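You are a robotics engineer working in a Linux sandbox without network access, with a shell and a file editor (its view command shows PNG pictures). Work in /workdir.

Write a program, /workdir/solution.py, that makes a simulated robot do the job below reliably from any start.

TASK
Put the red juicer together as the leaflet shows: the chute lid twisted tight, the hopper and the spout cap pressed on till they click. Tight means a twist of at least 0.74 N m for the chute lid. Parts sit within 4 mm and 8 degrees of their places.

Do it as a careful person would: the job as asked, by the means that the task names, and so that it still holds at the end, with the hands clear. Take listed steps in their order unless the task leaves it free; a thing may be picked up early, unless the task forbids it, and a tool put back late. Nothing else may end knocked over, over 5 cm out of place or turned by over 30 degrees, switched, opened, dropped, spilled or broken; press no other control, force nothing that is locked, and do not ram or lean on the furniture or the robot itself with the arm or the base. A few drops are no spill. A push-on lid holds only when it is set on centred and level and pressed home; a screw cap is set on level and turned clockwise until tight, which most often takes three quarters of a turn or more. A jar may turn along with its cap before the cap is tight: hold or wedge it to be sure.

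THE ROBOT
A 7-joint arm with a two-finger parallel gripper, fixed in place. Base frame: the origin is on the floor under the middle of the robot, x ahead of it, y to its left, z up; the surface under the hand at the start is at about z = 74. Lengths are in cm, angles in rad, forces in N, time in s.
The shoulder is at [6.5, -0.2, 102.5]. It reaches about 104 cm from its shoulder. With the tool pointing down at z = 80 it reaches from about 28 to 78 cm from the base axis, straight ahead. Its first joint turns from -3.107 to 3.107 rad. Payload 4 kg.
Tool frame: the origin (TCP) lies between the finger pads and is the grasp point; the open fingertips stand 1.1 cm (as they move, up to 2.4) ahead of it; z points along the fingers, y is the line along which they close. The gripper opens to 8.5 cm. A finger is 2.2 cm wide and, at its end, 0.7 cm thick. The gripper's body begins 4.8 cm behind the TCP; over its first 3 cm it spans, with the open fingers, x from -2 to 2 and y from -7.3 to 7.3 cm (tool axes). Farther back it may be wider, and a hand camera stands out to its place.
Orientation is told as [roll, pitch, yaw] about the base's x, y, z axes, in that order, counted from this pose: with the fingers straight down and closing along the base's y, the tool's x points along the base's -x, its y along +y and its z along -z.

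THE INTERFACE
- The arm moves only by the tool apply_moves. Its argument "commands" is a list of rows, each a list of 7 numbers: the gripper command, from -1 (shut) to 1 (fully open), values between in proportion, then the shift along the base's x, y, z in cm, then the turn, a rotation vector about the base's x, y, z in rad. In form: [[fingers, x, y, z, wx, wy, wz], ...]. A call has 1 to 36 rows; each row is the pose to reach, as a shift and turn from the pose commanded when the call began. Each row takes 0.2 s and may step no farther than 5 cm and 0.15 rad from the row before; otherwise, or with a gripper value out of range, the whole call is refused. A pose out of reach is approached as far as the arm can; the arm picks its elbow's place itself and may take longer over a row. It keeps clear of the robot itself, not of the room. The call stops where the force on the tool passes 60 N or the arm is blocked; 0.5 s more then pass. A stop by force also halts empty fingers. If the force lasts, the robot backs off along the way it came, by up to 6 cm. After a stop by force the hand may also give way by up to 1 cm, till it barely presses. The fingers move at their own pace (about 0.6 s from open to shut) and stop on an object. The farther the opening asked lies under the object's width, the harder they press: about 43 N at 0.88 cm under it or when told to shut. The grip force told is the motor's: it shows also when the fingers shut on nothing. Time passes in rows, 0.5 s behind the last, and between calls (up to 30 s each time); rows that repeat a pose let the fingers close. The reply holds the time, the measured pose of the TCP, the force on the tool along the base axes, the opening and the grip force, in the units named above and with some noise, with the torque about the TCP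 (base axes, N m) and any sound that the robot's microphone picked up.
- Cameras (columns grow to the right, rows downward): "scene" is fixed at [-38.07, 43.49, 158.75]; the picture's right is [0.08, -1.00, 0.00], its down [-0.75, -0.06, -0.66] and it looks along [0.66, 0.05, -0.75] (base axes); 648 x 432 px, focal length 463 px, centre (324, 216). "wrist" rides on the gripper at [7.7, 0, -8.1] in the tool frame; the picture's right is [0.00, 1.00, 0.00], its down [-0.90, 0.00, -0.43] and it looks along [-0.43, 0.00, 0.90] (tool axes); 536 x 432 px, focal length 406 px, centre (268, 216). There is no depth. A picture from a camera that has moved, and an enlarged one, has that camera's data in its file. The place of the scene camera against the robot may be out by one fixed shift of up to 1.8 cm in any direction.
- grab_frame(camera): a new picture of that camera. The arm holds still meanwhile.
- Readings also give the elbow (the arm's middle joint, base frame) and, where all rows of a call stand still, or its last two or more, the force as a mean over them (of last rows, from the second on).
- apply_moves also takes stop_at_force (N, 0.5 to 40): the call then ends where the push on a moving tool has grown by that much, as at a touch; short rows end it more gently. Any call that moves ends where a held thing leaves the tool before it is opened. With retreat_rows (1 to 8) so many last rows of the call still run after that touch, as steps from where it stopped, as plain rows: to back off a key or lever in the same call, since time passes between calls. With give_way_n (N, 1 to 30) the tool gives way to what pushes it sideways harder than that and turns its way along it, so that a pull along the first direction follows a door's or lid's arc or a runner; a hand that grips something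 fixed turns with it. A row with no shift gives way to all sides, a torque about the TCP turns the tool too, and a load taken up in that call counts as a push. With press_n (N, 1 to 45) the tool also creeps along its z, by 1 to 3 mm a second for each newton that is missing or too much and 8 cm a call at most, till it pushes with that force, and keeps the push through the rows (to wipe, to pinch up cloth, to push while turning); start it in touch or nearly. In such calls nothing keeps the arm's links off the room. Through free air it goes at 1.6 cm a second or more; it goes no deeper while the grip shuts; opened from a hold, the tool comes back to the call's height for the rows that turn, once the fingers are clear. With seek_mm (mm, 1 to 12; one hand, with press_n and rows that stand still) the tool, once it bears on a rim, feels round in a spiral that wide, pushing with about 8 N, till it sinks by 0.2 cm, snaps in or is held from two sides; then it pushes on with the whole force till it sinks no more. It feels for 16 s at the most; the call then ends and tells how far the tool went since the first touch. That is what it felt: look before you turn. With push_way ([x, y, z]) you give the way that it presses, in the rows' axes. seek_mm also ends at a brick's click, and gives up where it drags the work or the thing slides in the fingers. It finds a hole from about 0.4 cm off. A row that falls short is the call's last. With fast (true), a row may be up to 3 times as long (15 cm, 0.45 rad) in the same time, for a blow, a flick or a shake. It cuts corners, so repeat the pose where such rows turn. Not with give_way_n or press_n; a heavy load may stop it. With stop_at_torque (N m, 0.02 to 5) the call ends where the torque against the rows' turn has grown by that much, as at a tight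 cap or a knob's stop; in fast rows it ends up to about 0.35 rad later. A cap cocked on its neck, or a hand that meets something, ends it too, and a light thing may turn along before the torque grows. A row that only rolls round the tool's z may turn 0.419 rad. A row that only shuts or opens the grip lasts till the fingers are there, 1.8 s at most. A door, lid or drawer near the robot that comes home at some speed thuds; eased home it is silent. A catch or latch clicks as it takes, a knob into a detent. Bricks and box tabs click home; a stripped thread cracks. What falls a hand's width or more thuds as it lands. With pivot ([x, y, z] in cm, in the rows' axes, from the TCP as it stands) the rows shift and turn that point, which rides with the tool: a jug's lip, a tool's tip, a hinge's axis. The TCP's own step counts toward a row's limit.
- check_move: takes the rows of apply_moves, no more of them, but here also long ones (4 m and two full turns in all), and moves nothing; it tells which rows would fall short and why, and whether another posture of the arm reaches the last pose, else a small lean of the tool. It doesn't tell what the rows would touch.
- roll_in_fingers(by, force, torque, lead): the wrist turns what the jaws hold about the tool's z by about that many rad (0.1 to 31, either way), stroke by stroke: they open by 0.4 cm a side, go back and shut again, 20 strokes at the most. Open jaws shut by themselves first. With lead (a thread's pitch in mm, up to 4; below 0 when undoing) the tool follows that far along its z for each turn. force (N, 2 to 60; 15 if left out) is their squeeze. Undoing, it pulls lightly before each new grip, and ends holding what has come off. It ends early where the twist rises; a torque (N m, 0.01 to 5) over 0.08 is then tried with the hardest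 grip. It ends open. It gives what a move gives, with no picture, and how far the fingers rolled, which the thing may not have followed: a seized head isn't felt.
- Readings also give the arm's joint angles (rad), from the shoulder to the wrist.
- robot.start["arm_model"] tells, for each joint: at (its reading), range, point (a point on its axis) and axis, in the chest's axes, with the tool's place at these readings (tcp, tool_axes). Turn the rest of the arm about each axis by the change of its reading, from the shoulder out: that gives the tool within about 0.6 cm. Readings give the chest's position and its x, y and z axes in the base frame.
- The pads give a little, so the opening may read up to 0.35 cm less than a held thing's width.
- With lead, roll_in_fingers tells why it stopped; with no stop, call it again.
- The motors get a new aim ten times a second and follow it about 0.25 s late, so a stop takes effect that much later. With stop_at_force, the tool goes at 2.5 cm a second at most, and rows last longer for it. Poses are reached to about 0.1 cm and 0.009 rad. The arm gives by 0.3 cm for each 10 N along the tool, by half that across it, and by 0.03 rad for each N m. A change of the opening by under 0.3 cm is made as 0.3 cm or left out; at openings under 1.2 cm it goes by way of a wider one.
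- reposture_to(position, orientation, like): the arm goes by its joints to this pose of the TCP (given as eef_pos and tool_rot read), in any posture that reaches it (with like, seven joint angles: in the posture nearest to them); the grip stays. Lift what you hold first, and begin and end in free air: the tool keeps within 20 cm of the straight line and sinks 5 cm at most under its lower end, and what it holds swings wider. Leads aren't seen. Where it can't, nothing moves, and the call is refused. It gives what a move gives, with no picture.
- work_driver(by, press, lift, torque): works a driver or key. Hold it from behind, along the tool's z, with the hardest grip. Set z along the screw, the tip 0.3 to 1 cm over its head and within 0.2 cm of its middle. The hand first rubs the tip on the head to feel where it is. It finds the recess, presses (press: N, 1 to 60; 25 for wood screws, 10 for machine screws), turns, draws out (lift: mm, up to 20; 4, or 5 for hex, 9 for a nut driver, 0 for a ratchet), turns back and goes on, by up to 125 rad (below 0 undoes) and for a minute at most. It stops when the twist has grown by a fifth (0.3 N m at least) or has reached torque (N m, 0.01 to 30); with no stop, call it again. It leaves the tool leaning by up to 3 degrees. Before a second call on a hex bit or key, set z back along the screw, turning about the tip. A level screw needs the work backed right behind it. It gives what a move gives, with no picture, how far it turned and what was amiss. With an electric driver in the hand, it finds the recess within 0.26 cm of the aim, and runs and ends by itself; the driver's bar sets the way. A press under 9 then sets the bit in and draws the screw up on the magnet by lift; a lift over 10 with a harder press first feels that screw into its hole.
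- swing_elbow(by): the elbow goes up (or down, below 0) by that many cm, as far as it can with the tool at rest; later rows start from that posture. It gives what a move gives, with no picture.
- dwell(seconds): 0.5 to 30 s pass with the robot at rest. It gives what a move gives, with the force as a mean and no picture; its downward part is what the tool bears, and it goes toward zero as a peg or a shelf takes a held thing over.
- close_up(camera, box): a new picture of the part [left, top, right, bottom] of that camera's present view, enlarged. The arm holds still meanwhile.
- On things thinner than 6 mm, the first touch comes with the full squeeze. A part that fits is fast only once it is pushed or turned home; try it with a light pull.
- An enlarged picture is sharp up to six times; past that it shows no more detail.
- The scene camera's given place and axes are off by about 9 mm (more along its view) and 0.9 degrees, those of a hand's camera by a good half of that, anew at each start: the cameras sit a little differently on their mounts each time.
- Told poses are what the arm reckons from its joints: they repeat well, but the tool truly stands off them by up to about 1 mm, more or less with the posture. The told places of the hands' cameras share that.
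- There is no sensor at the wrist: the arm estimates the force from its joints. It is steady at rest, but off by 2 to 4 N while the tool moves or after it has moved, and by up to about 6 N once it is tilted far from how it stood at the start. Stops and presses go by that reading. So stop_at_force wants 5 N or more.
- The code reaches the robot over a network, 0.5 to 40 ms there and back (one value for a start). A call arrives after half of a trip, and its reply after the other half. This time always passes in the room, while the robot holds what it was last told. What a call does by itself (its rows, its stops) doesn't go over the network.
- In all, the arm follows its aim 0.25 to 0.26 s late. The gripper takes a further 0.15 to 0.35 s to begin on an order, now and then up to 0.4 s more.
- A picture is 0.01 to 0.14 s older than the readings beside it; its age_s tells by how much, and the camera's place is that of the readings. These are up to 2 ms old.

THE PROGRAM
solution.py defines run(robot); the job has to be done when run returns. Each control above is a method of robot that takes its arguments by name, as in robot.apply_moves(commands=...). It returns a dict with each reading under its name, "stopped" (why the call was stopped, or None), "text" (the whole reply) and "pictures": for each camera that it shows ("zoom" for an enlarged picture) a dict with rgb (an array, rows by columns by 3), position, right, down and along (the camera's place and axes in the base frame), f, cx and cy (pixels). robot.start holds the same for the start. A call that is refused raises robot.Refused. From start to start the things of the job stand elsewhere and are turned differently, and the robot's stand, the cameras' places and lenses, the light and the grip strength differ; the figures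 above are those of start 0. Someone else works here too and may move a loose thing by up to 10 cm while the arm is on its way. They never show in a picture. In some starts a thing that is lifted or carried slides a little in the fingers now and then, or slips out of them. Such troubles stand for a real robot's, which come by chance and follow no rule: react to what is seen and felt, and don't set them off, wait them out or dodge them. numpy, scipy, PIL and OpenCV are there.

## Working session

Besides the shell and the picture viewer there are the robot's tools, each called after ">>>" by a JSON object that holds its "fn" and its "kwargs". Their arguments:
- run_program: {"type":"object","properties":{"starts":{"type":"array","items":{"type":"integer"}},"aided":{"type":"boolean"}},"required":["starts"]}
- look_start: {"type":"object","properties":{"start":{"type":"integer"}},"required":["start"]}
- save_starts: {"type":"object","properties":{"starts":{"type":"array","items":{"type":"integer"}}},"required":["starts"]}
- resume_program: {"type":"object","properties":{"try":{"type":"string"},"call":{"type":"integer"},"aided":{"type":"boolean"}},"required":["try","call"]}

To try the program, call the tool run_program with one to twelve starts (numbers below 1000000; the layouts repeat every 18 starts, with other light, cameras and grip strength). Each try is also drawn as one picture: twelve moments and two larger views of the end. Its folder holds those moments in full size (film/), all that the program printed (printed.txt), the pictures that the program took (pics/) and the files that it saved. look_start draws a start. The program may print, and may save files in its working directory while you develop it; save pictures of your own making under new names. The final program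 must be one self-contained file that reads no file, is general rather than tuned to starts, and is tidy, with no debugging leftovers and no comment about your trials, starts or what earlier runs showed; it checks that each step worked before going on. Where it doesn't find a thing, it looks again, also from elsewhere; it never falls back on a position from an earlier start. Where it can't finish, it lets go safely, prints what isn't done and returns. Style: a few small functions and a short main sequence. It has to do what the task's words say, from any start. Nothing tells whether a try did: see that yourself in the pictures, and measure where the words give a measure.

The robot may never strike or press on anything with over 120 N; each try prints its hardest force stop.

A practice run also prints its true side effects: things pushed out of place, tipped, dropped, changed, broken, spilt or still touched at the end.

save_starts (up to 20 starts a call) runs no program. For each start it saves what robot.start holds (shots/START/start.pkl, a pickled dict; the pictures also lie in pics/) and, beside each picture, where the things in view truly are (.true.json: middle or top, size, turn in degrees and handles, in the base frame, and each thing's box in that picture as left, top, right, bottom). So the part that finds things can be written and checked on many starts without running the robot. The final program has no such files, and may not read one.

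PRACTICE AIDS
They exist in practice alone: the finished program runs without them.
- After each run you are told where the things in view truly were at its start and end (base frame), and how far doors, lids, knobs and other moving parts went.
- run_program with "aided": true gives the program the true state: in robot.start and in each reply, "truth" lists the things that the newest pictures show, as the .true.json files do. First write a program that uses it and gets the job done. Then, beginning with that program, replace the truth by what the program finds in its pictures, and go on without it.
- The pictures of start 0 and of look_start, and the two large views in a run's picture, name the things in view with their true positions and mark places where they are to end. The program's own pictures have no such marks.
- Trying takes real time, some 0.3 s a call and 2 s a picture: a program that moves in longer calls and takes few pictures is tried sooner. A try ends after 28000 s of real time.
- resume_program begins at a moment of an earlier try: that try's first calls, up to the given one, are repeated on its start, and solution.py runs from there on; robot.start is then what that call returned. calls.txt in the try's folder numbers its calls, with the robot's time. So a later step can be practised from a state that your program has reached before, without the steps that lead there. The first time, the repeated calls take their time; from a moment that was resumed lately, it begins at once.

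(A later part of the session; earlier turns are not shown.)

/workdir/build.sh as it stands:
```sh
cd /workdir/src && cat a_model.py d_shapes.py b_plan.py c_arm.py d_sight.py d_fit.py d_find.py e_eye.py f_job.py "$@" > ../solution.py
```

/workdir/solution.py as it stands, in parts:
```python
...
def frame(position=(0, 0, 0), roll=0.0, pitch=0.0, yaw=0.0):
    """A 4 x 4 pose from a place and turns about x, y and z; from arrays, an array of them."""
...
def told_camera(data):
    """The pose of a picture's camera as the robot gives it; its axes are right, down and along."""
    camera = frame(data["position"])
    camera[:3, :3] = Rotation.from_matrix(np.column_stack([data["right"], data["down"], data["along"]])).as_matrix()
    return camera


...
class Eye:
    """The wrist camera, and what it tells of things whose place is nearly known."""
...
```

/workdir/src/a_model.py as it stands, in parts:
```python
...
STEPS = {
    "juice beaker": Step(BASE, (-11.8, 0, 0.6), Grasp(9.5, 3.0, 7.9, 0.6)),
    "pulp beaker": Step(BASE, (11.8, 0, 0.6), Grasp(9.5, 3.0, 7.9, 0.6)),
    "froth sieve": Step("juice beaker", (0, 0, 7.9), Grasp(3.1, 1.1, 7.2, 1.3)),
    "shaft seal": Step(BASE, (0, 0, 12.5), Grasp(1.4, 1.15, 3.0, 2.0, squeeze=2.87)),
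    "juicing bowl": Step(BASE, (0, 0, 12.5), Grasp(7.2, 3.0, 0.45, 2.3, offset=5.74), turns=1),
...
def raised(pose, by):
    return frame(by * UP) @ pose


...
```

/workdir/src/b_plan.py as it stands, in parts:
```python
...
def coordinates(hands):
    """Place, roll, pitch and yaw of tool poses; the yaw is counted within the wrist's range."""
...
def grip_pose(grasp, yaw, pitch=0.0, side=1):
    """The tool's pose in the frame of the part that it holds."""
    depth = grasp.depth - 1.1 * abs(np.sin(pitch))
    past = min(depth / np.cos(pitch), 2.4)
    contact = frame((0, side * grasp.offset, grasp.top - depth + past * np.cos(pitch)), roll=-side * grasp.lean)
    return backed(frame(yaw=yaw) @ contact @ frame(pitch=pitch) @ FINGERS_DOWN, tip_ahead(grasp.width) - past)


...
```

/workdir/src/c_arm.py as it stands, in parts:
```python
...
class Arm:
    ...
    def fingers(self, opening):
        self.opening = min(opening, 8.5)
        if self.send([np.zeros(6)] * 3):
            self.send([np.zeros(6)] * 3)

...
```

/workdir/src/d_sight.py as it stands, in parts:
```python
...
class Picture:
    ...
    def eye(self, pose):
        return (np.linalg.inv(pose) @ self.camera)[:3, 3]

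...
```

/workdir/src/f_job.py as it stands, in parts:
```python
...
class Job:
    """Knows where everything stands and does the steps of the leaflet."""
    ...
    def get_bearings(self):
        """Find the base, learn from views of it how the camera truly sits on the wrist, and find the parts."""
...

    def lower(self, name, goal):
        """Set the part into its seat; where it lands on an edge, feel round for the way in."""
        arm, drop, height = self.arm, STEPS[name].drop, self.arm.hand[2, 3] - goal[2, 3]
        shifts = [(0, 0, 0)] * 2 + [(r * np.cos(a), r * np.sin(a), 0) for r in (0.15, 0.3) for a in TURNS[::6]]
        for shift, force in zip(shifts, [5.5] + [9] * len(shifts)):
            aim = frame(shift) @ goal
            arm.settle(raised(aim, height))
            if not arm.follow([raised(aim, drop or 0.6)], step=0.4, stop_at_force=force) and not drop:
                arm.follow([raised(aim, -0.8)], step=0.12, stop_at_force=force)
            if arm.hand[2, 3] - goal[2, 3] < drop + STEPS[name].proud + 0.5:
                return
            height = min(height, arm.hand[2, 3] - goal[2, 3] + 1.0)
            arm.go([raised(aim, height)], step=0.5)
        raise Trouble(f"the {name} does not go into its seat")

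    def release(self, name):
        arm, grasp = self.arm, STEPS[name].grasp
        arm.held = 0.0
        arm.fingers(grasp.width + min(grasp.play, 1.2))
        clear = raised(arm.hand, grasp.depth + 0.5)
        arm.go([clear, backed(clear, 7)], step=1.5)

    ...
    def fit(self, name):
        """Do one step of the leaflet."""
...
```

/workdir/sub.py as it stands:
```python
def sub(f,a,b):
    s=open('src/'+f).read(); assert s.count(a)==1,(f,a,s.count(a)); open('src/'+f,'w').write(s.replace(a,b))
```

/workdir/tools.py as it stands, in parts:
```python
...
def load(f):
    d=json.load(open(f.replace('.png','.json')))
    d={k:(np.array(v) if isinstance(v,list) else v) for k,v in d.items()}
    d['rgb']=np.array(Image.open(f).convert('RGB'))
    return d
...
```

View /workdir/v.png

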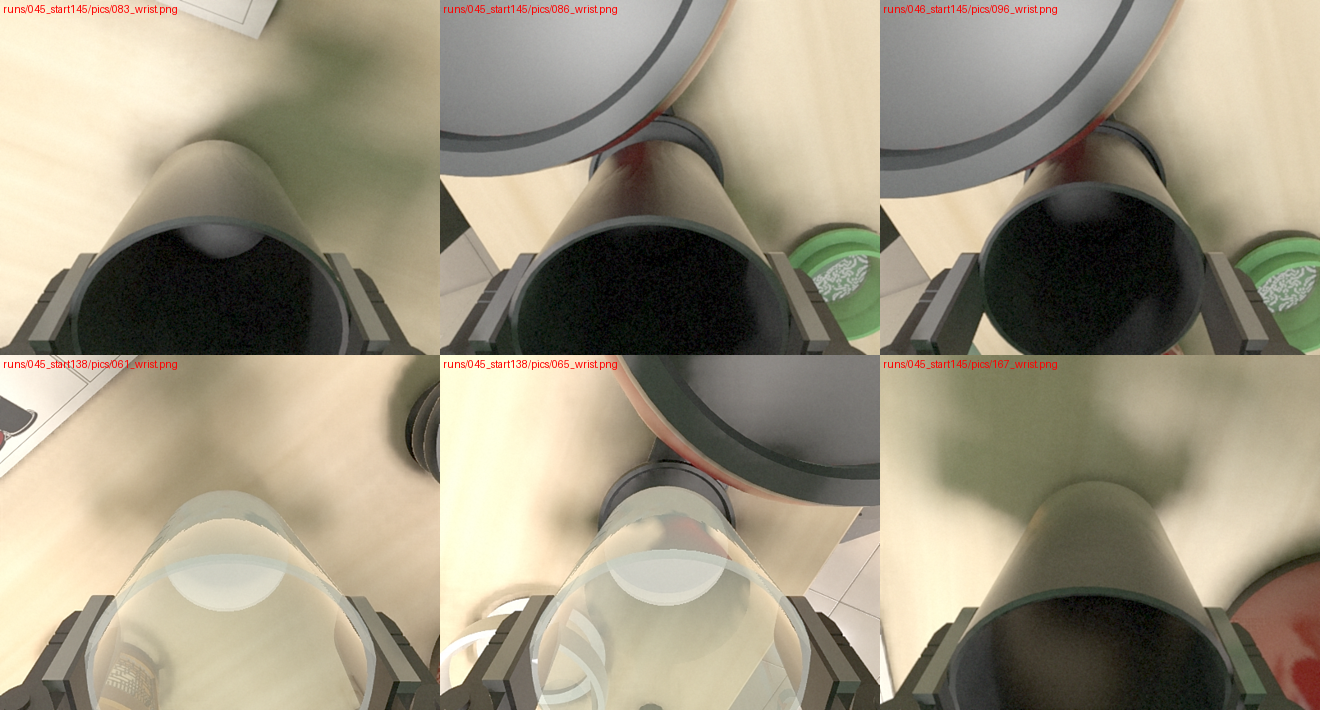

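```bash
cd /workdir && export OMP_NUM_THREADS=1 OPENBLAS_NUM_THREADS=1 && cat > /tmp/e2.py <<'EOF'
from sub import sub
sub('f_job.py', '''    def lower(self, name, goal):
''', '''    def slide(self, name):
        """How far the part is seen to have slid down in the fingers."""
        with suppress(Trouble):
            grip = self.eye.grip(name, self.grip)
            return (self.arm.hand @ (np.linalg.inv(self.grip) - np.linalg.inv(grip)))[2, 3]
        return 0.0

    def lower(self, name, goal):
''')
sub('f_job.py', '''            if arm.hand[2, 3] - goal[2, 3] < drop + STEPS[name].proud + 0.5:
                return
''', '''            too_high = arm.hand[2, 3] - goal[2, 3] - drop - STEPS[name].proud - 0.5
            if too_high < 0 or too_high < self.slide(name):
                return
''')
EOF
PYTHONPATH=. python /tmp/e2.py && cat > src/short.py <<'EOF'


_slide = Job.slide


def slide(self, name):
    value = _slide(self, name)
    print("slide", name, round(value, 2), "hand z", round(self.arm.hand[2, 3], 2))
    return value


Job.slide = slide


def run(robot):
    job = Job(robot)
    job.get_bearings()
    for name in list(STEPS)[:3]:
        job.fit(name)
        print(name, "fitted")
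EOF
sh build.sh short.py
```

```text
(no output)
```

>>> {"fn": "resume_program", "kwargs": {"try": "045_start145", "call": 1}}

```text
start 145: the program crashed; ended at 0 s after 0 calls; force stops 0; side effects: none; picture: runs/047_start145/film.png
truly, at the start (base frame, cm): motor base middle [26.4, 46.9, 82.2], turned -46.0 degrees; juice beaker middle [29.3, 65.8, 78.8], turned 81.0 degrees; pulp beaker middle [43.7, 59.2, 78.8], turned 58.0 degrees; froth sieve middle [48.9, 37.0, 75.5], turned -53.0 degrees; shaft seal middle [48.5, 10.8, 74.7], turned -133.0 degrees; juicing bowl middle [0.0, 75.2, 77.6], turned 46.0 degrees; wiper cage middle [4.0, 58.1, 76.5], turned 38.0 degrees; cone strainer middle [16.4, 71.8, 76.8], turned -16.0 degrees; screw auger middle [59.4, 45.7, 78.4], turned 117.0 degrees; food pusher middle [44.8, 16.0, 79.6], turned -129.0 degrees; spout cap middle [8.5, 50.0, 75.0], turned 54.0 degrees; chute lid middle [55.1, 23.5, 79.6], turned 43.0 degrees; feed hopper middle [40.4, 27.5, 76.2], turned 42.0 degrees
truly, at the end (base frame, cm): motor base middle [26.4, 46.9, 82.2], turned -46.0 degrees; juice beaker middle [29.3, 65.8, 78.8], turned 81.0 degrees; pulp beaker middle [43.7, 59.2, 78.8], turned 58.0 degrees; froth sieve middle [48.9, 37.0, 75.5], turned -53.0 degrees; shaft seal middle [48.5, 10.8, 74.7], turned -133.0 degrees; juicing bowl middle [0.0, 75.2, 77.6], turned 46.0 degrees; wiper cage middle [4.0, 58.1, 76.5], turned 38.0 degrees; cone strainer middle [16.4, 71.8, 76.8], turned -16.0 degrees; screw auger middle [59.4, 45.7, 78.4], turned 117.0 degrees; food pusher middle [44.8, 16.0, 79.6], turned -129.0 degrees; spout cap middle [8.5, 50.0, 75.0], turned 54.0 degrees; chute lid middle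 [55.1, 23.5, 79.6], turned 43.0 degrees; feed hopper middle [40.4, 27.5, 76.2], turned 42.0 degrees
Traceback (most recent call last):
  File "solution.py", line 1333, in run
    job = Job(robot)
  File "solution.py", line 933, in __init__
    self.eye = Eye(self.arm)
               ~~~^^^^^^^^^^
  File "solution.py", line 883, in __init__
    self.mount = np.linalg.inv(arm.hand) @ told_camera(arm.robot.start["pictures"]["wrist"])
                                                       ~~~~~~~~~~~~~~~~~~~~~~~~~~~^^^^^^^^^
KeyError: 'wrist'
```

>>> {"fn": "resume_program", "kwargs": {"try": "045_start138", "call": 1}}

```text
start 138: the program crashed; ended at 0 s after 0 calls; force stops 0; side effects: none; picture: runs/048_start138/film.png
truly, at the start (base frame, cm): motor base middle [31.1, 39.4, 82.2], turned -41.0 degrees; juice beaker middle [37.3, 60.9, 78.8], turned 140.0 degrees; pulp beaker middle [54.8, 28.8, 78.8], turned 136.0 degrees; froth sieve middle [60.2, 51.5, 75.5], turned 64.0 degrees; shaft seal middle [58.9, 9.7, 74.7], turned -58.0 degrees; juicing bowl middle [9.8, 72.0, 77.6], turned 45.0 degrees; wiper cage middle [16.5, 59.2, 76.5], turned 40.0 degrees; cone strainer middle [26.3, 67.8, 76.8], turned 51.0 degrees; screw auger middle [45.0, 49.6, 78.4], turned -68.0 degrees; food pusher middle [63.8, 19.6, 79.6], turned 83.0 degrees; spout cap middle [7.8, 54.0, 75.0], turned 144.0 degrees; chute lid middle [71.9, 32.2, 79.6], turned 149.0 degrees; feed hopper middle [45.5, 18.5, 76.2], turned 47.0 degrees
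truly, at the end (base frame, cm): motor base middle [31.1, 39.4, 82.2], turned -41.0 degrees; juice beaker middle [37.3, 60.9, 78.8], turned 140.0 degrees; pulp beaker middle [54.8, 28.8, 78.8], turned 136.0 degrees; froth sieve middle [60.2, 51.5, 75.5], turned 64.0 degrees; shaft seal middle [58.9, 9.7, 74.7], turned -58.0 degrees; juicing bowl middle [9.8, 72.0, 77.6], turned 45.0 degrees; wiper cage middle [16.5, 59.2, 76.5], turned 40.0 degrees; cone strainer middle [26.3, 67.8, 76.8], turned 51.0 degrees; screw auger middle [45.0, 49.6, 78.4], turned -68.0 degrees; food pusher middle [63.8, 19.6, 79.6], turned 83.0 degrees; spout cap middle [7.8, 54.0, 75.0], turned 144.0 degrees; chute lid middle [71.9, 32.2, 79.6], turned 149.0 degrees; feed hopper middle [45.5, 18.5, 76.2], turned 47.0 degrees
Traceback (most recent call last):
  File "solution.py", line 1333, in run
    job = Job(robot)
  File "solution.py", line 933, in __init__
    self.eye = Eye(self.arm)
               ~~~^^^^^^^^^^
  File "solution.py", line 883, in __init__
    self.mount = np.linalg.inv(arm.hand) @ told_camera(arm.robot.start["pictures"]["wrist"])
                                                       ~~~~~~~~~~~~~~~~~~~~~~~~~~~^^^^^^^^^
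KeyError: 'wrist'
```

```bash
cd /workdir && cat > src/short.py <<'EOF'


_slide = Job.slide


def slide(self, name):
    value = _slide(self, name)
    print("slide", name, round(value, 2), "hand z", round(self.arm.hand[2, 3], 2))
    return value


Job.slide = slide


def run(robot):
    job = Job(robot)
    arm = job.arm
    name = "pulp beaker" if arm.hand[0, 3] > 30 else "juice beaker"
    arm.opening, arm.held = 0.0, arm.width
    pitch = round(coordinates(arm.hand)[4] / np.radians(6)) * np.radians(6)
    job.grip = grip_pose(STEPS[name].grasp, 0.0, pitch)
    goal = raised(arm.hand, 74.6 + job.grip[2, 3] - arm.hand[2, 3])
    print(name, pitch, arm.hand[2, 3], goal[2, 3])
    job.lower(name, goal)
    job.release(name)
EOF
sh build.sh short.py
```

```text
(no output)
```

>>> {"fn": "resume_program", "kwargs": {"try": "045_start145", "call": 72}}

```text
start 145: the program ran to its end; ended at 136 s after 4 calls; force stops 0; side effects: none; picture: runs/049_start145/film.png
truly, at the start (base frame, cm): motor base middle [26.4, 46.9, 82.2], turned -46.0 degrees; juice beaker middle [29.3, 65.8, 78.8], turned 81.0 degrees; pulp beaker middle [43.7, 59.2, 78.8], turned 58.0 degrees; froth sieve middle [48.9, 37.0, 75.5], turned -53.0 degrees; shaft seal middle [48.5, 10.8, 74.7], turned -133.0 degrees; juicing bowl middle [0.0, 75.2, 77.6], turned 46.0 degrees; wiper cage middle [4.0, 58.1, 76.5], turned 38.0 degrees; cone strainer middle [16.4, 71.8, 76.8], turned -16.0 degrees; screw auger middle [59.4, 45.7, 78.4], turned 117.0 degrees; food pusher middle [44.8, 16.0, 79.6], turned -129.0 degrees; spout cap middle [8.5, 50.0, 75.0], turned 54.0 degrees; chute lid middle [55.1, 23.5, 79.6], turned 43.0 degrees; feed hopper middle [40.4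, 27.5, 76.2], turned 42.0 degrees
truly, at the end (base frame, cm): motor base middle [26.4, 46.9, 82.2], turned -46.0 degrees; juice beaker middle [18.2, 55.3, 79.4], turned 20.0 degrees; pulp beaker middle [34.5, 38.5, 79.4], turned 107.0 degrees; froth sieve middle [48.9, 37.0, 75.5], turned -53.0 degrees; shaft seal middle [48.5, 10.8, 74.7], turned -133.0 degrees; juicing bowl middle [0.0, 75.2, 77.6], turned 46.0 degrees; wiper cage middle [4.0, 58.1, 76.5], turned 38.0 degrees; cone strainer middle [16.4, 71.8, 76.8], turned -16.0 degrees; screw auger middle [59.4, 45.7, 78.4], turned 117.0 degrees; food pusher middle [44.8, 16.0, 79.6], turned -129.0 degrees; spout cap middle [8.5, 50.0, 75.0], turned 54.0 degrees; chute lid middle [55.1, 23.5, 79.6], turned 43.0 degrees; feed hopper middle [40.4, 27.5, 76.2], turned 42.0 degrees
pulp beaker 0.10471975511965978 85.95 82.48503738876319
```

>>> {"fn": "resume_program", "kwargs": {"try": "045_start138", "call": 54}}

```text
start 138: the program ran to its end; ended at 109 s after 4 calls; force stops 0; side effects: none; picture: runs/050_start138/film.png
truly, at the start (base frame, cm): motor base middle [31.1, 39.4, 82.2], turned -41.0 degrees; juice beaker middle [37.3, 60.9, 78.8], turned 140.0 degrees; pulp beaker middle [54.8, 28.8, 78.8], turned 136.0 degrees; froth sieve middle [60.2, 51.5, 75.5], turned 64.0 degrees; shaft seal middle [58.9, 9.7, 74.7], turned -58.0 degrees; juicing bowl middle [9.8, 72.0, 77.6], turned 45.0 degrees; wiper cage middle [16.5, 59.2, 76.5], turned 40.0 degrees; cone strainer middle [26.3, 67.8, 76.8], turned 51.0 degrees; screw auger middle [45.0, 49.6, 78.4], turned -68.0 degrees; food pusher middle [63.8, 19.6, 79.6], turned 83.0 degrees; spout cap middle [7.8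, 54.0, 75.0], turned 144.0 degrees; chute lid middle [71.9, 32.2, 79.6], turned 149.0 degrees; feed hopper middle [45.5, 18.5, 76.2], turned 47.0 degrees
truly, at the end (base frame, cm): motor base middle [31.1, 39.4, 82.2], turned -41.0 degrees; juice beaker middle [22.2, 47.4, 79.4], turned 107.0 degrees; pulp beaker middle [54.8, 28.8, 78.8], turned 136.0 degrees; froth sieve middle [60.2, 51.5, 75.5], turned 64.0 degrees; shaft seal middle [58.9, 9.7, 74.7], turned -58.0 degrees; juicing bowl middle [9.8, 72.0, 77.6], turned 45.0 degrees; wiper cage middle [16.5, 59.2, 76.5], turned 40.0 degrees; cone strainer middle [26.3, 67.8, 76.8], turned 51.0 degrees; screw auger middle [45.0, 49.6, 78.4], turned -68.0 degrees; food pusher middle [63.8, 19.6, 79.6], turned 83.0 degrees; spout cap middle [7.8, 54.0, 75.0], turned 144.0 degrees; chute lid middle [71.9, 32.2, 79.6], turned 149.0 degrees; feed hopper middle [45.5, 18.5, 76.2], turned 47.0 degrees; green tray right inner wall middle [0.6, 76.5, 74.1], turned to -0.0 degrees (shut 90.0, open 0.0); red juicer leaflet middle [46.8, 80.7, 87.3], turned -48.0 degrees; green tray right wall top middle [-1.4, 78.5, 74.1], turned to -0.0 degrees (shut 90.0, open 0.0)
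truly, parts that move: green tray right inner wall turns from 90 (shut) to 0 (open) degrees: -0 at the start, -0 to -0 on the way, -0 at the end; green tray right wall top turns from 90 (shut) to 0 (open) degrees: -0 at the start, -0 to -0 on the way, -0 at the end; green tray right outer wall turns from 90 (shut) to 0 (open) degrees: 0 at the start, 0 to 0 on the way, 0 at the end
juice beaker 0.10471975511965978 85.92 82.48503738876319
slide juice beaker 1.39 hand z 84.13
```

```bash
cd /workdir && export OMP_NUM_THREADS=1 OPENBLAS_NUM_THREADS=1 && sh build.sh && python - <<'EOF'
import numpy as np, types
from tools import load
from solution import *
mount = frame((7.7,0,-8.1)); mount[:3,:3]=Rotation.from_matrix(np.column_stack([[0,1,0],[-.9,0,-.43],[-.43,0,.9]])).as_matrix()
for f in ('runs/046_start145/pics/096_wrist.png','runs/045_start145/pics/086_wrist.png'):
    data = load(f); hand = told_camera(data)@np.linalg.inv(mount)
    robot = types.SimpleNamespace(start={'pictures':{'wrist':data}}, grab_frame=lambda camera: {'pictures':{'wrist':data}})
    job = Job.__new__(Job); job.arm = types.SimpleNamespace(robot=robot, hand=hand, width=7.9); job.eye = Eye(job.arm)
    job.grip = grip_pose(STEPS['pulp beaker'].grasp, 0.0, np.radians(6))
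    print(f, round(job.slide('pulp beaker'),2))
EOF
python - <<'EOF'
import ast,re,collections
s=open('/workdir/solution.py').read(); t=ast.parse(s)
names=[n.name for n in ast.walk(t) if isinstance(n,(ast.FunctionDef,ast.ClassDef))]+[a.asname or a.name for n in t.body if isinstance(n,(ast.Import,ast.ImportFrom)) for a in n.names]
print('unused:',[n for n in names if len(re.findall(r'\b'+n+r'\b',s))<2], 'long:',[i for i,l in enumerate(s.split('\n')) if len(l)>120])
print([l for l in s.split('\n') if 'print(' in l or 'open(' in l or 'truth' in l])
EOF
rm -rf old/src_051 && cp -r src old/src_051 && cp solution.py old/solution_051.py && diff old/solution_044.py solution.py
```

```text
runs/046_start145/pics/096_wrist.png 0.0
runs/045_start145/pics/086_wrist.png 0.04
unused: ['run'] long: []
['                print(f"Trying again: {trouble}.")', '                print(f"Trying again: {trouble}.")', '        print("The juicer is put together.")', '        print(f"Stopped: {trouble}. Not done: {\', \'.join(name for name in STEPS if name not in job.fitted)}.")']
1090a1091,1097
>     def slide(self, name):
>         """How far the part is seen to have slid down in the fingers."""
>         with suppress(Trouble):
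>             grip = self.eye.grip(name, self.grip)
>             return (self.arm.hand @ (np.linalg.inv(self.grip) - np.linalg.inv(grip)))[2, 3]
>         return 0.0
> 
1100c1107,1108
<             if arm.hand[2, 3] - goal[2, 3] < drop + STEPS[name].proud + 0.5:
---
>             too_high = arm.hand[2, 3] - goal[2, 3] - drop - STEPS[name].proud - 0.5
>             if too_high < 0 or too_high < self.slide(name):
```

>>> {"fn": "run_program", "kwargs": {"starts": [148,149,150,151,152,153,154,155,156,157,158,159]}}

```text
start 148: the program ran to its end; ended at 541 s after 351 calls; force stops 0; side effects: none; picture: runs/051_start148/film.png
truly, at the start (base frame, cm): motor base middle [40.5, 33.6, 82.2], turned -44.0 degrees; juice beaker middle [43.8, 53.1, 78.8], turned 20.0 degrees; pulp beaker middle [55.9, 45.0, 78.8], turned -93.0 degrees; froth sieve middle [65.9, 36.8, 75.5], turned 25.0 degrees; shaft seal middle [62.6, -2.7, 74.7], turned -132.0 degrees; juicing bowl middle [18.4, 65.3, 77.6], turned 43.0 degrees; wiper cage middle [19.4, 47.1, 76.5], turned -46.0 degrees; cone strainer middle [32.8, 61.1, 76.8], turned -43.0 degrees; screw auger middle [75.9, 27.6, 78.4], turned 75.0 degrees; spout cap middle [39.0, 20.6, 75.0], turned -147.0 degrees; chute lid middle [70.9, 9.7, 79.6], turned 42.0 degrees; feed hopper middle [57.7, 16.5, 76.2], turned -58.0 degrees
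truly, at the end (base frame, cm): motor base middle [40.5, 33.6, 82.2], turned -44.0 degrees; juice beaker middle [32.1, 42.0, 79.4], turned 23.0 degrees; pulp beaker middle [49.0, 25.5, 79.4], turned -94.0 degrees; froth sieve middle [32.1, 42.1, 84.1], turned 19.0 degrees; juicing bowl middle [40.5, 33.4, 90.1], turned -44.0 degrees; food pusher middle [40.5, 33.5, 102.7], turned -104.0 degrees; spout cap middle [33.2, 40.8, 90.6], turned -145.0 degrees; chute lid middle [40.6, 33.6, 98.1], turned -54.0 degrees; feed hopper middle [40.6, 33.6, 104.7], turned -61.0 degrees
truly, parts that move: green tray right inner wall turns from 90 (shut) to 0 (open) degrees: -0 at the start, -0 to -0 on the way, -0 at the end; green tray right back ear turns from 90 (shut) to 0 (open) degrees: 0 at the start, 0 to 0 on the way, 0 at the end; green tray right wall top turns from 90 (shut) to 0 (open) degrees: -0 at the start, -0 to -0 on the way, -0 at the end; green tray right outer wall turns from 90 (shut) to 0 (open) degrees: 0 at the start, 0 to 0 on the way, 0 at the end; green tray right front ear turns from 90 (shut) to 0 (open) degrees: -0 at the start, -0 to -0 on the way, -0 at the end
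The juicer is put together.

start 149: the program ran to its end; ended at 605 s after 384 calls; force stops 0; side effects: none; picture: runs/051_start149/film.png
truly, at the start (base frame, cm): motor base middle [36.6, 36.3, 82.2], turned -45.0 degrees; juice beaker middle [37.9, 53.6, 78.8], turned -133.0 degrees; pulp beaker middle [64.0, 38.4, 78.8], turned 43.0 degrees; froth sieve middle [58.1, 25.3, 75.5], turned -40.0 degrees; shaft seal middle [61.5, 1.0, 74.7], turned 99.0 degrees; juicing bowl middle [12.0, 64.4, 77.6], turned 45.0 degrees; wiper cage middle [16.7, 49.8, 76.5], turned -47.0 degrees; cone strainer middle [31.5, 63.5, 76.8], turned 20.0 degrees; screw auger middle [48.1, 47.5, 78.4], turned -32.0 degrees; spout cap middle [24.1, 34.9, 75.0], turned 26.0 degrees; chute lid middle [79.7, 32.0, 79.6], turned 89.0 degrees; feed hopper middle [48.6, 16.1, 76.2], turned 43.0 degrees; green tray right inner wall middle [4.1, 73.0, 74.1], turned to -0.0 degrees (shut 90.0, open 0.0); green tray right wall top middle [2.2, 74.9, 74.1], turned to -0.0 degrees (shut 90.0, open 0.0)
truly, at the end (base frame, cm): motor base middle [36.6, 36.3, 82.2], turned -45.0 degrees; juice beaker middle [28.1, 44.5, 79.4], turned 152.0 degrees; pulp beaker middle [44.9, 27.9, 79.4], turned 83.0 degrees; froth sieve middle [28.1, 44.3, 84.1], turned -28.0 degrees; juicing bowl middle [36.5, 36.2, 90.1], turned -44.0 degrees; food pusher middle [36.7, 36.3, 102.7], turned -78.0 degrees; spout cap middle [29.2, 43.6, 90.6], turned -19.0 degrees; chute lid middle [36.7, 36.3, 98.1], turned 1.0 degrees; feed hopper middle [36.7, 36.3, 104.7], turned 42.0 degrees
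truly, parts that move: green tray right inner wall turns from 90 (shut) to 0 (open) degrees: -0 at the start, -0 to -0 on the way, -0 at the end; green tray right wall top turns from 90 (shut) to 0 (open) degrees: -0 at the start, -0 to -0 on the way, -0 at the end; green tray right back ear turns from 90 (shut) to 0 (open) degrees: 0 at the start, 0 to 0 on the way, 0 at the end; green tray right outer wall turns from 90 (shut) to 0 (open) degrees: 0 at the start, 0 to 0 on the way, 0 at the end; green tray right front ear turns from 90 (shut) to 0 (open) degrees: -0 at the start, -0 to -0 on the way, -0 at the end
Trying again: the juice beaker is not where it should be.
The juicer is put together.

start 150: the program ran to its end; ended at 571 s after 357 calls; force stops 0; side effects: none; picture: runs/051_start150/film.png
truly, at the start (base frame, cm): motor base middle [36.6, 36.3, 82.2], turned -45.0 degrees; juice beaker middle [41.5, 56.1, 78.8], turned 58.0 degrees; pulp beaker middle [54.7, 47.5, 78.8], turned 86.0 degrees; froth sieve middle [72.0, 39.1, 75.5], turned -148.0 degrees; juicing bowl middle [9.7, 63.8, 77.6], turned 42.0 degrees; wiper cage middle [16.3, 49.4, 76.5], turned 134.0 degrees; cone strainer middle [25.9, 58.7, 76.8], turned -114.0 degrees; screw auger middle [80.8, 26.5, 78.4], turned 96.0 degrees; food pusher middle [58.4, 6.6, 79.6], turned -123.0 degrees; spout cap middle [46.6, 42.4, 75.0], turned 130.0 degrees; chute lid middle [69.3, 14.6, 79.6], turned 38.0 degrees; feed hopper middle [50.2, 13.3, 76.2], turned -55.0 degrees
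truly, at the end (base frame, cm): motor base middle [36.6, 36.3, 82.2], turned -45.0 degrees; juice beaker middle [28.2, 44.6, 79.4], turned 64.0 degrees; pulp beaker middle [45.0, 27.8, 79.4], turned 92.0 degrees; froth sieve middle [28.1, 44.7, 84.1], turned -167.0 degrees; juicing bowl middle [36.5, 36.2, 90.1], turned -44.0 degrees; food pusher middle [36.7, 36.3, 102.7], turned -124.0 degrees; spout cap middle [29.2, 43.6, 90.6], turned -172.0 degrees; chute lid middle [36.7, 36.3, 98.1], turned -51.0 degrees; feed hopper middle [36.7, 36.3, 104.7], turned -56.0 degrees
truly, parts that move: green tray right inner wall turns from 90 (shut) to 0 (open) degrees: -0 at the start, -0 to -0 on the way, -0 at the end; green tray right back ear turns from 90 (shut) to 0 (open) degrees: 0 at the start, 0 to 0 on the way, 0 at the end; green tray right wall top turns from 90 (shut) to 0 (open) degrees: -0 at the start, -0 to -0 on the way, -0 at the end; green tray right outer wall turns from 90 (shut) to 0 (open) degrees: 0 at the start, 0 to 0 on the way, 0 at the end; green tray right front ear turns from 90 (shut) to 0 (open) degrees: -0 at the start, -0 to -0 on the way, -0 at the end
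Trying again: the arm has stopped in row 2: the arm was blocked; the commanded pose is now the measured one.
The juicer is put together.

start 151: the program ran to its end; ended at 508 s after 330 calls; force stops 0; side effects: none; picture: runs/051_start151/film.png
truly, at the start (base frame, cm): motor base middle [22.9, 37.7, 82.2], turned -45.0 degrees; juice beaker middle [55.8, 47.0, 78.8], turned -42.0 degrees; pulp beaker middle [38.7, 41.8, 78.8], turned -72.0 degrees; froth sieve middle [42.5, 55.4, 75.5], turned -126.0 degrees; shaft seal middle [44.2, 11.0, 74.7], turned -98.0 degrees; juicing bowl middle [-0.2, 67.9, 77.6], turned 46.0 degrees; wiper cage middle [6.2, 53.9, 76.5], turned -45.0 degrees; cone strainer middle [17.7, 65.2, 76.8], turned 170.0 degrees; screw auger middle [49.1, 29.6, 78.4], turned 106.0 degrees; food pusher middle [68.1, 26.3, 79.6], turned 113.0 degrees; spout cap middle [27.6, 50.7, 75.0], turned 44.0 degrees; chute lid middle [56.8, 15.2, 79.6], turned 40.0 degrees; feed hopper middle [39.4, 20.1, 76.2], turned 34.0 degrees
truly, at the end (base frame, cm): motor base middle [22.9, 37.6, 82.2], turned -45.0 degrees; juice beaker middle [14.5, 46.0, 79.4], turned -47.0 degrees; froth sieve middle [14.5, 45.9, 84.1], turned -121.0 degrees; juicing bowl middle [22.7, 37.6, 90.1], turned -45.0 degrees; food pusher middle [23.0, 37.8, 102.7], turned 109.0 degrees; spout cap middle [15.5, 45.1, 90.6], turned 62.0 degrees; chute lid middle [22.9, 37.7, 98.1], turned -57.0 degrees; feed hopper middle [22.9, 37.7, 104.7], turned 33.0 degrees
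truly, parts that move: green tray right inner wall turns from 90 (shut) to 0 (open) degrees: -0 at the start, -0 to -0 on the way, -0 at the end; green tray right wall top turns from 90 (shut) to 0 (open) degrees: -0 at the start, -0 to -0 on the way, -0 at the end; green tray right front ear turns from 90 (shut) to 0 (open) degrees: -0 at the start, -0 to -0 on the way, -0 at the end
The juicer is put together.

start 152: the program ran to its end; ended at 499 s after 312 calls; force stops 0; side effects: none; picture: runs/051_start152/film.png
truly, at the start (base frame, cm): motor base middle [38.7, 39.2, 82.2], turned -45.0 degrees; juice beaker middle [47.3, 58.4, 78.8], turned 41.0 degrees; pulp beaker middle [60.4, 49.6, 78.8], turned -64.0 degrees; froth sieve middle [64.5, 29.5, 75.5], turned 7.0 degrees; shaft seal middle [67.7, 5.7, 74.7], turned -97.0 degrees; juicing bowl middle [14.4, 67.5, 77.6], turned 40.0 degrees; wiper cage middle [24.5, 57.9, 76.5], turned -45.0 degrees; cone strainer middle [37.3, 68.7, 76.8], turned -21.0 degrees; screw auger middle [75.7, 42.0, 78.4], turned 15.0 degrees; food pusher middle [61.9, 12.8, 79.6], turned -34.0 degrees; spout cap middle [38.5, 24.7, 75.0], turned -169.0 degrees; chute lid middle [74.7, 15.7, 79.6], turned -45.0 degrees; feed hopper middle [53.0, 19.9, 76.2], turned 45.0 degrees
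truly, at the end (base frame, cm): motor base middle [38.7, 39.2, 82.2], turned -45.0 degrees; juice beaker middle [30.3, 47.4, 79.4], turned 7.0 degrees; pulp beaker middle [47.1, 30.9, 79.4], turned 6.0 degrees; froth sieve middle [30.3, 47.4, 84.1], turned 13.0 degrees; juicing bowl middle [38.6, 39.0, 90.1], turned -44.0 degrees; food pusher middle [38.8, 39.2, 102.7], turned -36.0 degrees; spout cap middle [31.2, 46.4, 90.6], turned 170.0 degrees; chute lid middle [38.7, 39.2, 98.1], turned -138.0 degrees; feed hopper middle [38.7, 39.2, 104.7], turned 11.0 degrees
truly, parts that move: green tray right inner wall turns from 90 (shut) to 0 (open) degrees: -0 at the start, -0 to -0 on the way, -0 at the end; green tray right wall top turns from 90 (shut) to 0 (open) degrees: -0 at the start, -0 to -0 on the way, -0 at the end; green tray right front ear turns from 90 (shut) to 0 (open) degrees: -0 at the start, -0 to -0 on the way, -0 at the end; green tray right outer wall turns from 90 (shut) to 0 (open) degrees: 0 at the start, 0 to 0 on the way, 0 at the end
The juicer is put together.

start 153: the program ran to its end; ended at 507 s after 324 calls; force stops 0; side effects: none; picture: runs/051_start153/film.png
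truly, at the start (base frame, cm): motor base middle [43.6, 36.3, 82.2], turned -45.0 degrees; juice beaker middle [56.0, 47.1, 78.8], turned -168.0 degrees; pulp beaker middle [60.9, 36.3, 78.8], turned -45.0 degrees; froth sieve middle [75.5, 9.5, 75.5], turned 140.0 degrees; juicing bowl middle [20.5, 66.9, 77.6], turned 43.0 degrees; wiper cage middle [22.8, 50.0, 76.5], turned -47.0 degrees; cone strainer middle [38.8, 62.3, 76.8], turned -44.0 degrees; screw auger middle [68.8, 27.2, 78.4], turned 22.0 degrees; food pusher middle [64.1, 6.9, 79.6], turned -77.0 degrees; spout cap middle [44.6, 20.9, 75.0], turned -1.0 degrees; chute lid middle [74.8, 44.4, 79.6], turned 66.0 degrees; feed hopper middle [57.7, 16.0, 76.2], turned 130.0 degrees
truly, at the end (base frame, cm): motor base middle [43.6, 36.3, 82.2], turned -45.0 degrees; juice beaker middle [35.3, 44.6, 79.4], turned -179.0 degrees; pulp beaker middle [52.0, 27.9, 79.4], turned -44.0 degrees; froth sieve middle [35.3, 44.5, 84.1], turned 141.0 degrees; juicing bowl middle [43.4, 36.1, 90.1], turned -43.0 degrees; food pusher middle [43.5, 36.3, 102.7], turned -77.0 degrees; spout cap middle [36.0, 43.4, 90.6], turned 66.0 degrees; chute lid middle [43.6, 36.3, 98.1], turned -20.0 degrees; feed hopper middle [43.6, 36.3, 104.7], turned 132.0 degrees
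truly, parts that move: green tray right inner wall turns from 90 (shut) to 0 (open) degrees: -0 at the start, -0 to -0 on the way, -0 at the end; green tray right wall top turns from 90 (shut) to 0 (open) degrees: -0 at the start, -0 to -0 on the way, -0 at the end; green tray right outer wall turns from 90 (shut) to 0 (open) degrees: 0 at the start, 0 to 0 on the way, 0 at the end; green tray right front ear turns from 90 (shut) to 0 (open) degrees: -0 at the start, -0 to -0 on the way, -0 at the end
The juicer is put together.

start 154: the program ran to its end; ended at 510 s after 315 calls; force stops 0; side effects: none; picture: runs/051_start154/film.png
truly, at the start (base frame, cm): motor base middle [40.1, 32.7, 82.2], turned -45.0 degrees; juice beaker middle [42.9, 50.6, 78.8], turned -48.0 degrees; pulp beaker middle [52.0, 39.3, 78.8], turned 50.0 degrees; froth sieve middle [78.1, 22.9, 75.5], turned -13.0 degrees; shaft seal middle [66.5, -1.1, 74.7], turned -52.0 degrees; juicing bowl middle [22.1, 68.8, 77.6], turned -136.0 degrees; wiper cage middle [19.2, 45.0, 76.5], turned -43.0 degrees; cone strainer middle [32.7, 58.0, 76.8], turned -43.0 degrees; screw auger middle [66.3, 41.8, 78.4], turned 128.0 degrees; food pusher middle [59.6, 3.6, 79.6], turned -121.0 degrees; spout cap middle [25.7, 33.0, 75.0], turned -87.0 degrees; chute lid middle [70.2, 9.7, 79.6], turned 39.0 degrees; feed hopper middle [54.5, 14.9, 76.2], turned 44.0 degrees
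truly, at the end (base frame, cm): motor base middle [40.1, 32.7, 82.2], turned -45.0 degrees; juice beaker middle [31.8, 41.1, 79.4], turned -43.0 degrees; pulp beaker middle [48.5, 24.4, 79.4], turned 18.0 degrees; froth sieve middle [31.7, 41.1, 84.1], turned -20.0 degrees; juicing bowl middle [39.9, 32.5, 90.1], turned -44.0 degrees; food pusher middle [40.2, 32.8, 102.7], turned -117.0 degrees; spout cap middle [32.6, 39.9, 90.6], turned -57.0 degrees; chute lid middle [40.1, 32.7, 98.1], turned -56.0 degrees; feed hopper middle [40.1, 32.7, 104.7], turned 39.0 degrees
truly, parts that move: green tray right inner wall turns from 90 (shut) to 0 (open) degrees: -0 at the start, -0 to -0 on the way, -0 at the end; green tray right wall top turns from 90 (shut) to 0 (open) degrees: -0 at the start, -0 to -0 on the way, -0 at the end; green tray right outer wall turns from 90 (shut) to 0 (open) degrees: 0 at the start, 0 to 0 on the way, 0 at the end
The juicer is put together.

start 155: the program ran to its end; ended at 514 s after 313 calls; force stops 0; side effects: none; picture: runs/051_start155/film.png
truly, at the start (base frame, cm): motor base middle [33.0, 46.9, 82.2], turned -45.0 degrees; juice beaker middle [35.5, 68.2, 78.8], turned 136.0 degrees; pulp beaker middle [45.0, 58.4, 78.8], turned 164.0 degrees; froth sieve middle [56.9, 45.7, 75.5], turned -123.0 degrees; shaft seal middle [53.3, 37.4, 74.7], turned 55.0 degrees; juicing bowl middle [12.2, 80.5, 77.6], turned 46.0 degrees; wiper cage middle [12.0, 60.3, 76.5], turned -39.0 degrees; cone strainer middle [21.7, 69.2, 76.8], turned -42.0 degrees; screw auger middle [78.8, 48.9, 78.4], turned 5.0 degrees; food pusher middle [61.4, 19.6, 79.6], turned -49.0 degrees; spout cap middle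 [20.8, 45.5, 75.0], turned 65.0 degrees; chute lid middle [69.2, 32.7, 79.6], turned -69.0 degrees; feed hopper middle [48.3, 24.4, 76.2], turned 47.0 degrees
truly, at the end (base frame, cm): motor base middle [33.0, 46.9, 82.2], turned -45.0 degrees; juice beaker middle [24.6, 55.3, 79.4], turned 85.0 degrees; pulp beaker middle [41.4, 38.6, 79.4], turned -151.0 degrees; froth sieve middle [24.7, 55.2, 84.1], turned -117.0 degrees; juicing bowl middle [32.8, 46.8, 90.1], turned -45.0 degrees; food pusher middle [32.9, 47.0, 102.7], turned -51.0 degrees; spout cap middle [25.5, 54.2, 90.6], turned -4.0 degrees; chute lid middle [32.9, 46.9, 98.1], turned -160.0 degrees; feed hopper middle [32.9, 46.9, 104.7], turned 42.0 degrees
truly, parts that move: green tray right inner wall turns from 90 (shut) to 0 (open) degrees: -0 at the start, -0 to -0 on the way, -0 at the end; green tray right wall top turns from 90 (shut) to 0 (open) degrees: -0 at the start, -0 to -0 on the way, -0 at the end; green tray right outer wall turns from 90 (shut) to 0 (open) degrees: 0 at the start, 0 to 0 on the way, 0 at the end; green tray right front ear turns from 90 (shut) to 0 (open) degrees: -0 at the start, -0 to -0 on the way, -0 at the end; green tray right back ear turns from 90 (shut) to 0 (open) degrees: 0 at the start, 0 to 0 on the way, 0 at the end
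The juicer is put together.

start 156: the program ran to its end; ended at 523 s after 332 calls; force stops 0; side effects: none; picture: runs/051_start156/film.png
truly, at the start (base frame, cm): motor base middle [31.1, 39.4, 82.2], turned -41.0 degrees; juice beaker middle [37.3, 60.9, 78.8], turned 140.0 degrees; pulp beaker middle [54.8, 28.8, 78.8], turned 136.0 degrees; froth sieve middle [60.2, 51.5, 75.5], turned 64.0 degrees; shaft seal middle [58.9, 9.7, 74.7], turned -58.0 degrees; juicing bowl middle [9.8, 72.0, 77.6], turned 45.0 degrees; wiper cage middle [16.5, 59.2, 76.5], turned 40.0 degrees; cone strainer middle [26.3, 67.8, 76.8], turned 51.0 degrees; screw auger middle [45.0, 49.6, 78.4], turned -68.0 degrees; food pusher middle [63.8, 19.6, 79.6], turned 83.0 degrees; spout cap middle [7.8, 54.0, 75.0], turned 144.0 degrees; chute lid middle [71.9, 32.2, 79.6], turned 149.0 degrees; feed hopper middle [45.5, 18.5, 76.2], turned 47.0 degrees
truly, at the end (base frame, cm): motor base middle [31.1, 39.4, 82.2], turned -42.0 degrees; juice beaker middle [22.1, 47.3, 79.4], turned 114.0 degrees; pulp beaker middle [40.0, 31.7, 79.4], turned 130.0 degrees; froth sieve middle [22.0, 47.3, 84.1], turned 16.0 degrees; juicing bowl middle [30.8, 39.3, 90.1], turned -41.0 degrees; food pusher middle [31.0, 39.5, 102.7], turned 81.0 degrees; spout cap middle [23.2, 46.3, 90.6], turned 85.0 degrees; chute lid middle [31.0, 39.5, 98.1], turned 58.0 degrees; feed hopper middle [31.0, 39.5, 104.7], turned 51.0 degrees
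truly, parts that move: green tray right inner wall turns from 90 (shut) to 0 (open) degrees: -0 at the start, -0 to -0 on the way, -0 at the end; green tray right wall top turns from 90 (shut) to 0 (open) degrees: -0 at the start, -0 to -0 on the way, -0 at the end; green tray right front ear turns from 90 (shut) to 0 (open) degrees: -0 at the start, -0 to -0 on the way, -0 at the end; green tray right back ear turns from 90 (shut) to 0 (open) degrees: 0 at the start, 0 to 0 on the way, 0 at the end
The juicer is put together.

start 157: the program ran to its end; ended at 564 s after 343 calls; force stops 0; side effects: none; picture: runs/051_start157/film.png
truly, at the start (base frame, cm): motor base middle [48.3, 14.4, 82.2], turned -89.0 degrees; juice beaker middle [62.8, 24.8, 78.8], turned 127.0 degrees; pulp beaker middle [62.5, 3.6, 78.8], turned -96.0 degrees; froth sieve middle [79.9, -10.1, 75.5], turned 79.0 degrees; shaft seal middle [66.7, -12.4, 74.7], turned -58.0 degrees; juicing bowl middle [54.0, 52.1, 77.6], turned 0.0 degrees; wiper cage middle [46.3, 38.5, 76.5], turned -94.0 degrees; cone strainer middle [74.1, 39.8, 76.8], turned -56.0 degrees; screw auger middle [77.2, 1.8, 78.4], turned 137.0 degrees; food pusher middle [57.0, -10.6, 79.6], turned 83.0 degrees; spout cap middle [58.5, 16.3, 75.0], turned 93.0 degrees; chute lid middle [56.8, -23.1, 79.6], turned 173.0 degrees; feed hopper middle [46.0, -8.8, 76.2], turned -1.0 degrees
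truly, at the end (base frame, cm): motor base middle [48.3, 14.4, 82.2], turned -89.0 degrees; juice beaker middle [48.2, 26.2, 79.4], turned 126.0 degrees; pulp beaker middle [48.5, 2.6, 79.4], turned -92.0 degrees; froth sieve middle [48.2, 26.3, 84.1], turned 37.0 degrees; juicing bowl middle [48.1, 14.3, 90.1], turned -88.0 degrees; food pusher middle [48.2, 14.2, 102.7], turned 85.0 degrees; spout cap middle [48.0, 24.7, 90.6], turned 143.0 degrees; chute lid middle [48.3, 14.3, 98.1], turned 92.0 degrees; feed hopper middle [48.3, 14.3, 104.7], turned -9.0 degrees
truly, parts that move: green tray right inner wall turns from 90 (shut) to 0 (open) degrees: -0 at the start, -0 to -0 on the way, -0 at the end; green tray right wall top turns from 90 (shut) to 0 (open) degrees: -0 at the start, -0 to -0 on the way, -0 at the end; green tray right front ear turns from 90 (shut) to 0 (open) degrees: -0 at the start, -0 to -0 on the way, -0 at the end; green tray right outer wall turns from 90 (shut) to 0 (open) degrees: 0 at the start, 0 to 0 on the way, 0 at the end
Trying again: the pulp beaker is not where it should be.
The juicer is put together.

start 158: the program ran to its end; ended at 558 s after 349 calls; force stops 0; side effects: none; picture: runs/051_start158/film.png
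truly, at the start (base frame, cm): motor base middle [45.8, 20.4, 82.2], turned -92.0 degrees; juice beaker middle [63.9, 21.7, 78.8], turned 89.0 degrees; pulp beaker middle [56.8, -3.6, 78.8], turned -156.0 degrees; froth sieve middle [82.2, 2.8, 75.5], turned -166.0 degrees; shaft seal middle [74.6, -6.0, 74.7], turned 121.0 degrees; juicing bowl middle [47.3, 60.2, 77.6], turned 9.0 degrees; wiper cage middle [41.0, 44.3, 76.5], turned -88.0 degrees; cone strainer middle [61.6, 43.5, 76.8], turned -110.0 degrees; screw auger middle [67.7, 9.1, 78.4], turned 83.0 degrees; food pusher middle [42.6, -16.8, 79.6], turned -87.0 degrees; spout cap middle [34.8, 21.4, 75.0], turned -16.0 degrees; chute lid middle [54.8, -18.5, 79.6], turned 11.0 degrees; feed hopper middle [39.9, -2.7, 76.2], turned -3.0 degrees
truly, at the end (base frame, cm): motor base middle [45.8, 20.4, 82.2], turned -92.0 degrees; juice beaker middle [46.2, 32.2, 79.4], turned 89.0 degrees; pulp beaker middle [45.4, 8.6, 79.4], turned -153.0 degrees; froth sieve middle [46.2, 32.2, 84.1], turned -128.0 degrees; juicing bowl middle [45.6, 20.6, 90.1], turned -92.0 degrees; food pusher middle [45.8, 20.5, 102.7], turned -84.0 degrees; spout cap middle [46.1, 30.9, 90.6], turned -64.0 degrees; chute lid middle [45.8, 20.6, 98.1], turned -76.0 degrees; feed hopper middle [45.8, 20.6, 104.7], turned -1.0 degrees
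truly, parts that move: green tray right inner wall turns from 90 (shut) to 0 (open) degrees: -0 at the start, -0 to -0 on the way, -0 at the end; green tray right wall top turns from 90 (shut) to 0 (open) degrees: -0 at the start, -0 to -0 on the way, -0 at the end; green tray right outer wall turns from 90 (shut) to 0 (open) degrees: 0 at the start, 0 to 0 on the way, 0 at the end; green tray right back ear turns from 90 (shut) to 0 (open) degrees: 0 at the start, 0 to 0 on the way, 0 at the end
Trying again: the screw auger is not where it should be.
The juicer is put together.

start 159: the program ran to its end; ended at 557 s after 331 calls; force stops 0; side effects: none; picture: runs/051_start159/film.png
truly, at the start (base frame, cm): motor base middle [23.9, 38.3, 82.2], turned -45.0 degrees; juice beaker middle [38.8, 54.5, 78.8], turned 87.0 degrees; pulp beaker middle [42.5, 39.0, 78.8], turned -33.0 degrees; froth sieve middle [55.4, 50.5, 75.5], turned -63.0 degrees; shaft seal middle [53.7, 7.1, 74.7], turned -61.0 degrees; juicing bowl middle [1.5, 68.7, 77.6], turned 48.0 degrees; wiper cage middle [7.3, 54.8, 76.5], turned -48.0 degrees; cone strainer middle [18.4, 66.1, 76.8], turned -34.0 degrees; screw auger middle [65.3, 40.4, 78.4], turned 100.0 degrees; food pusher middle [50.2, 29.2, 79.6], turned -107.0 degrees; spout cap middle [25.2, 58.6, 75.0], turned 76.0 degrees; chute lid middle [57.3, 18.0, 79.6], turned 48.0 degrees; feed hopper middle [39.4, 19.4, 76.2], turned 52.0 degrees
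truly, at the end (base frame, cm): motor base middle [23.9, 38.3, 82.2], turned -45.0 degrees; juice beaker middle [15.5, 46.6, 79.4], turned 97.0 degrees; pulp beaker middle [32.2, 29.9, 79.4], turned -40.0 degrees; froth sieve middle [15.5, 46.7, 84.1], turned -39.0 degrees; juicing bowl middle [23.7, 38.1, 90.1], turned -44.0 degrees; food pusher middle [23.8, 38.3, 102.7], turned -105.0 degrees; spout cap middle [16.3, 45.5, 90.6], turned 75.0 degrees; chute lid middle [23.8, 38.3, 98.1], turned -38.0 degrees; feed hopper middle [23.8, 38.3, 104.7], turned 54.0 degrees
truly, parts that move: green tray right inner wall turns from 90 (shut) to 0 (open) degrees: -0 at the start, -0 to -0 on the way, -0 at the end; green tray right wall top turns from 90 (shut) to 0 (open) degrees: -0 at the start, -0 to -0 on the way, -0 at the end; green tray right front ear turns from 90 (shut) to 0 (open) degrees: -0 at the start, -0 to -0 on the way, -0 at the end
Trying again: the part has slipped out of the fingers.
The juicer is put together.
```

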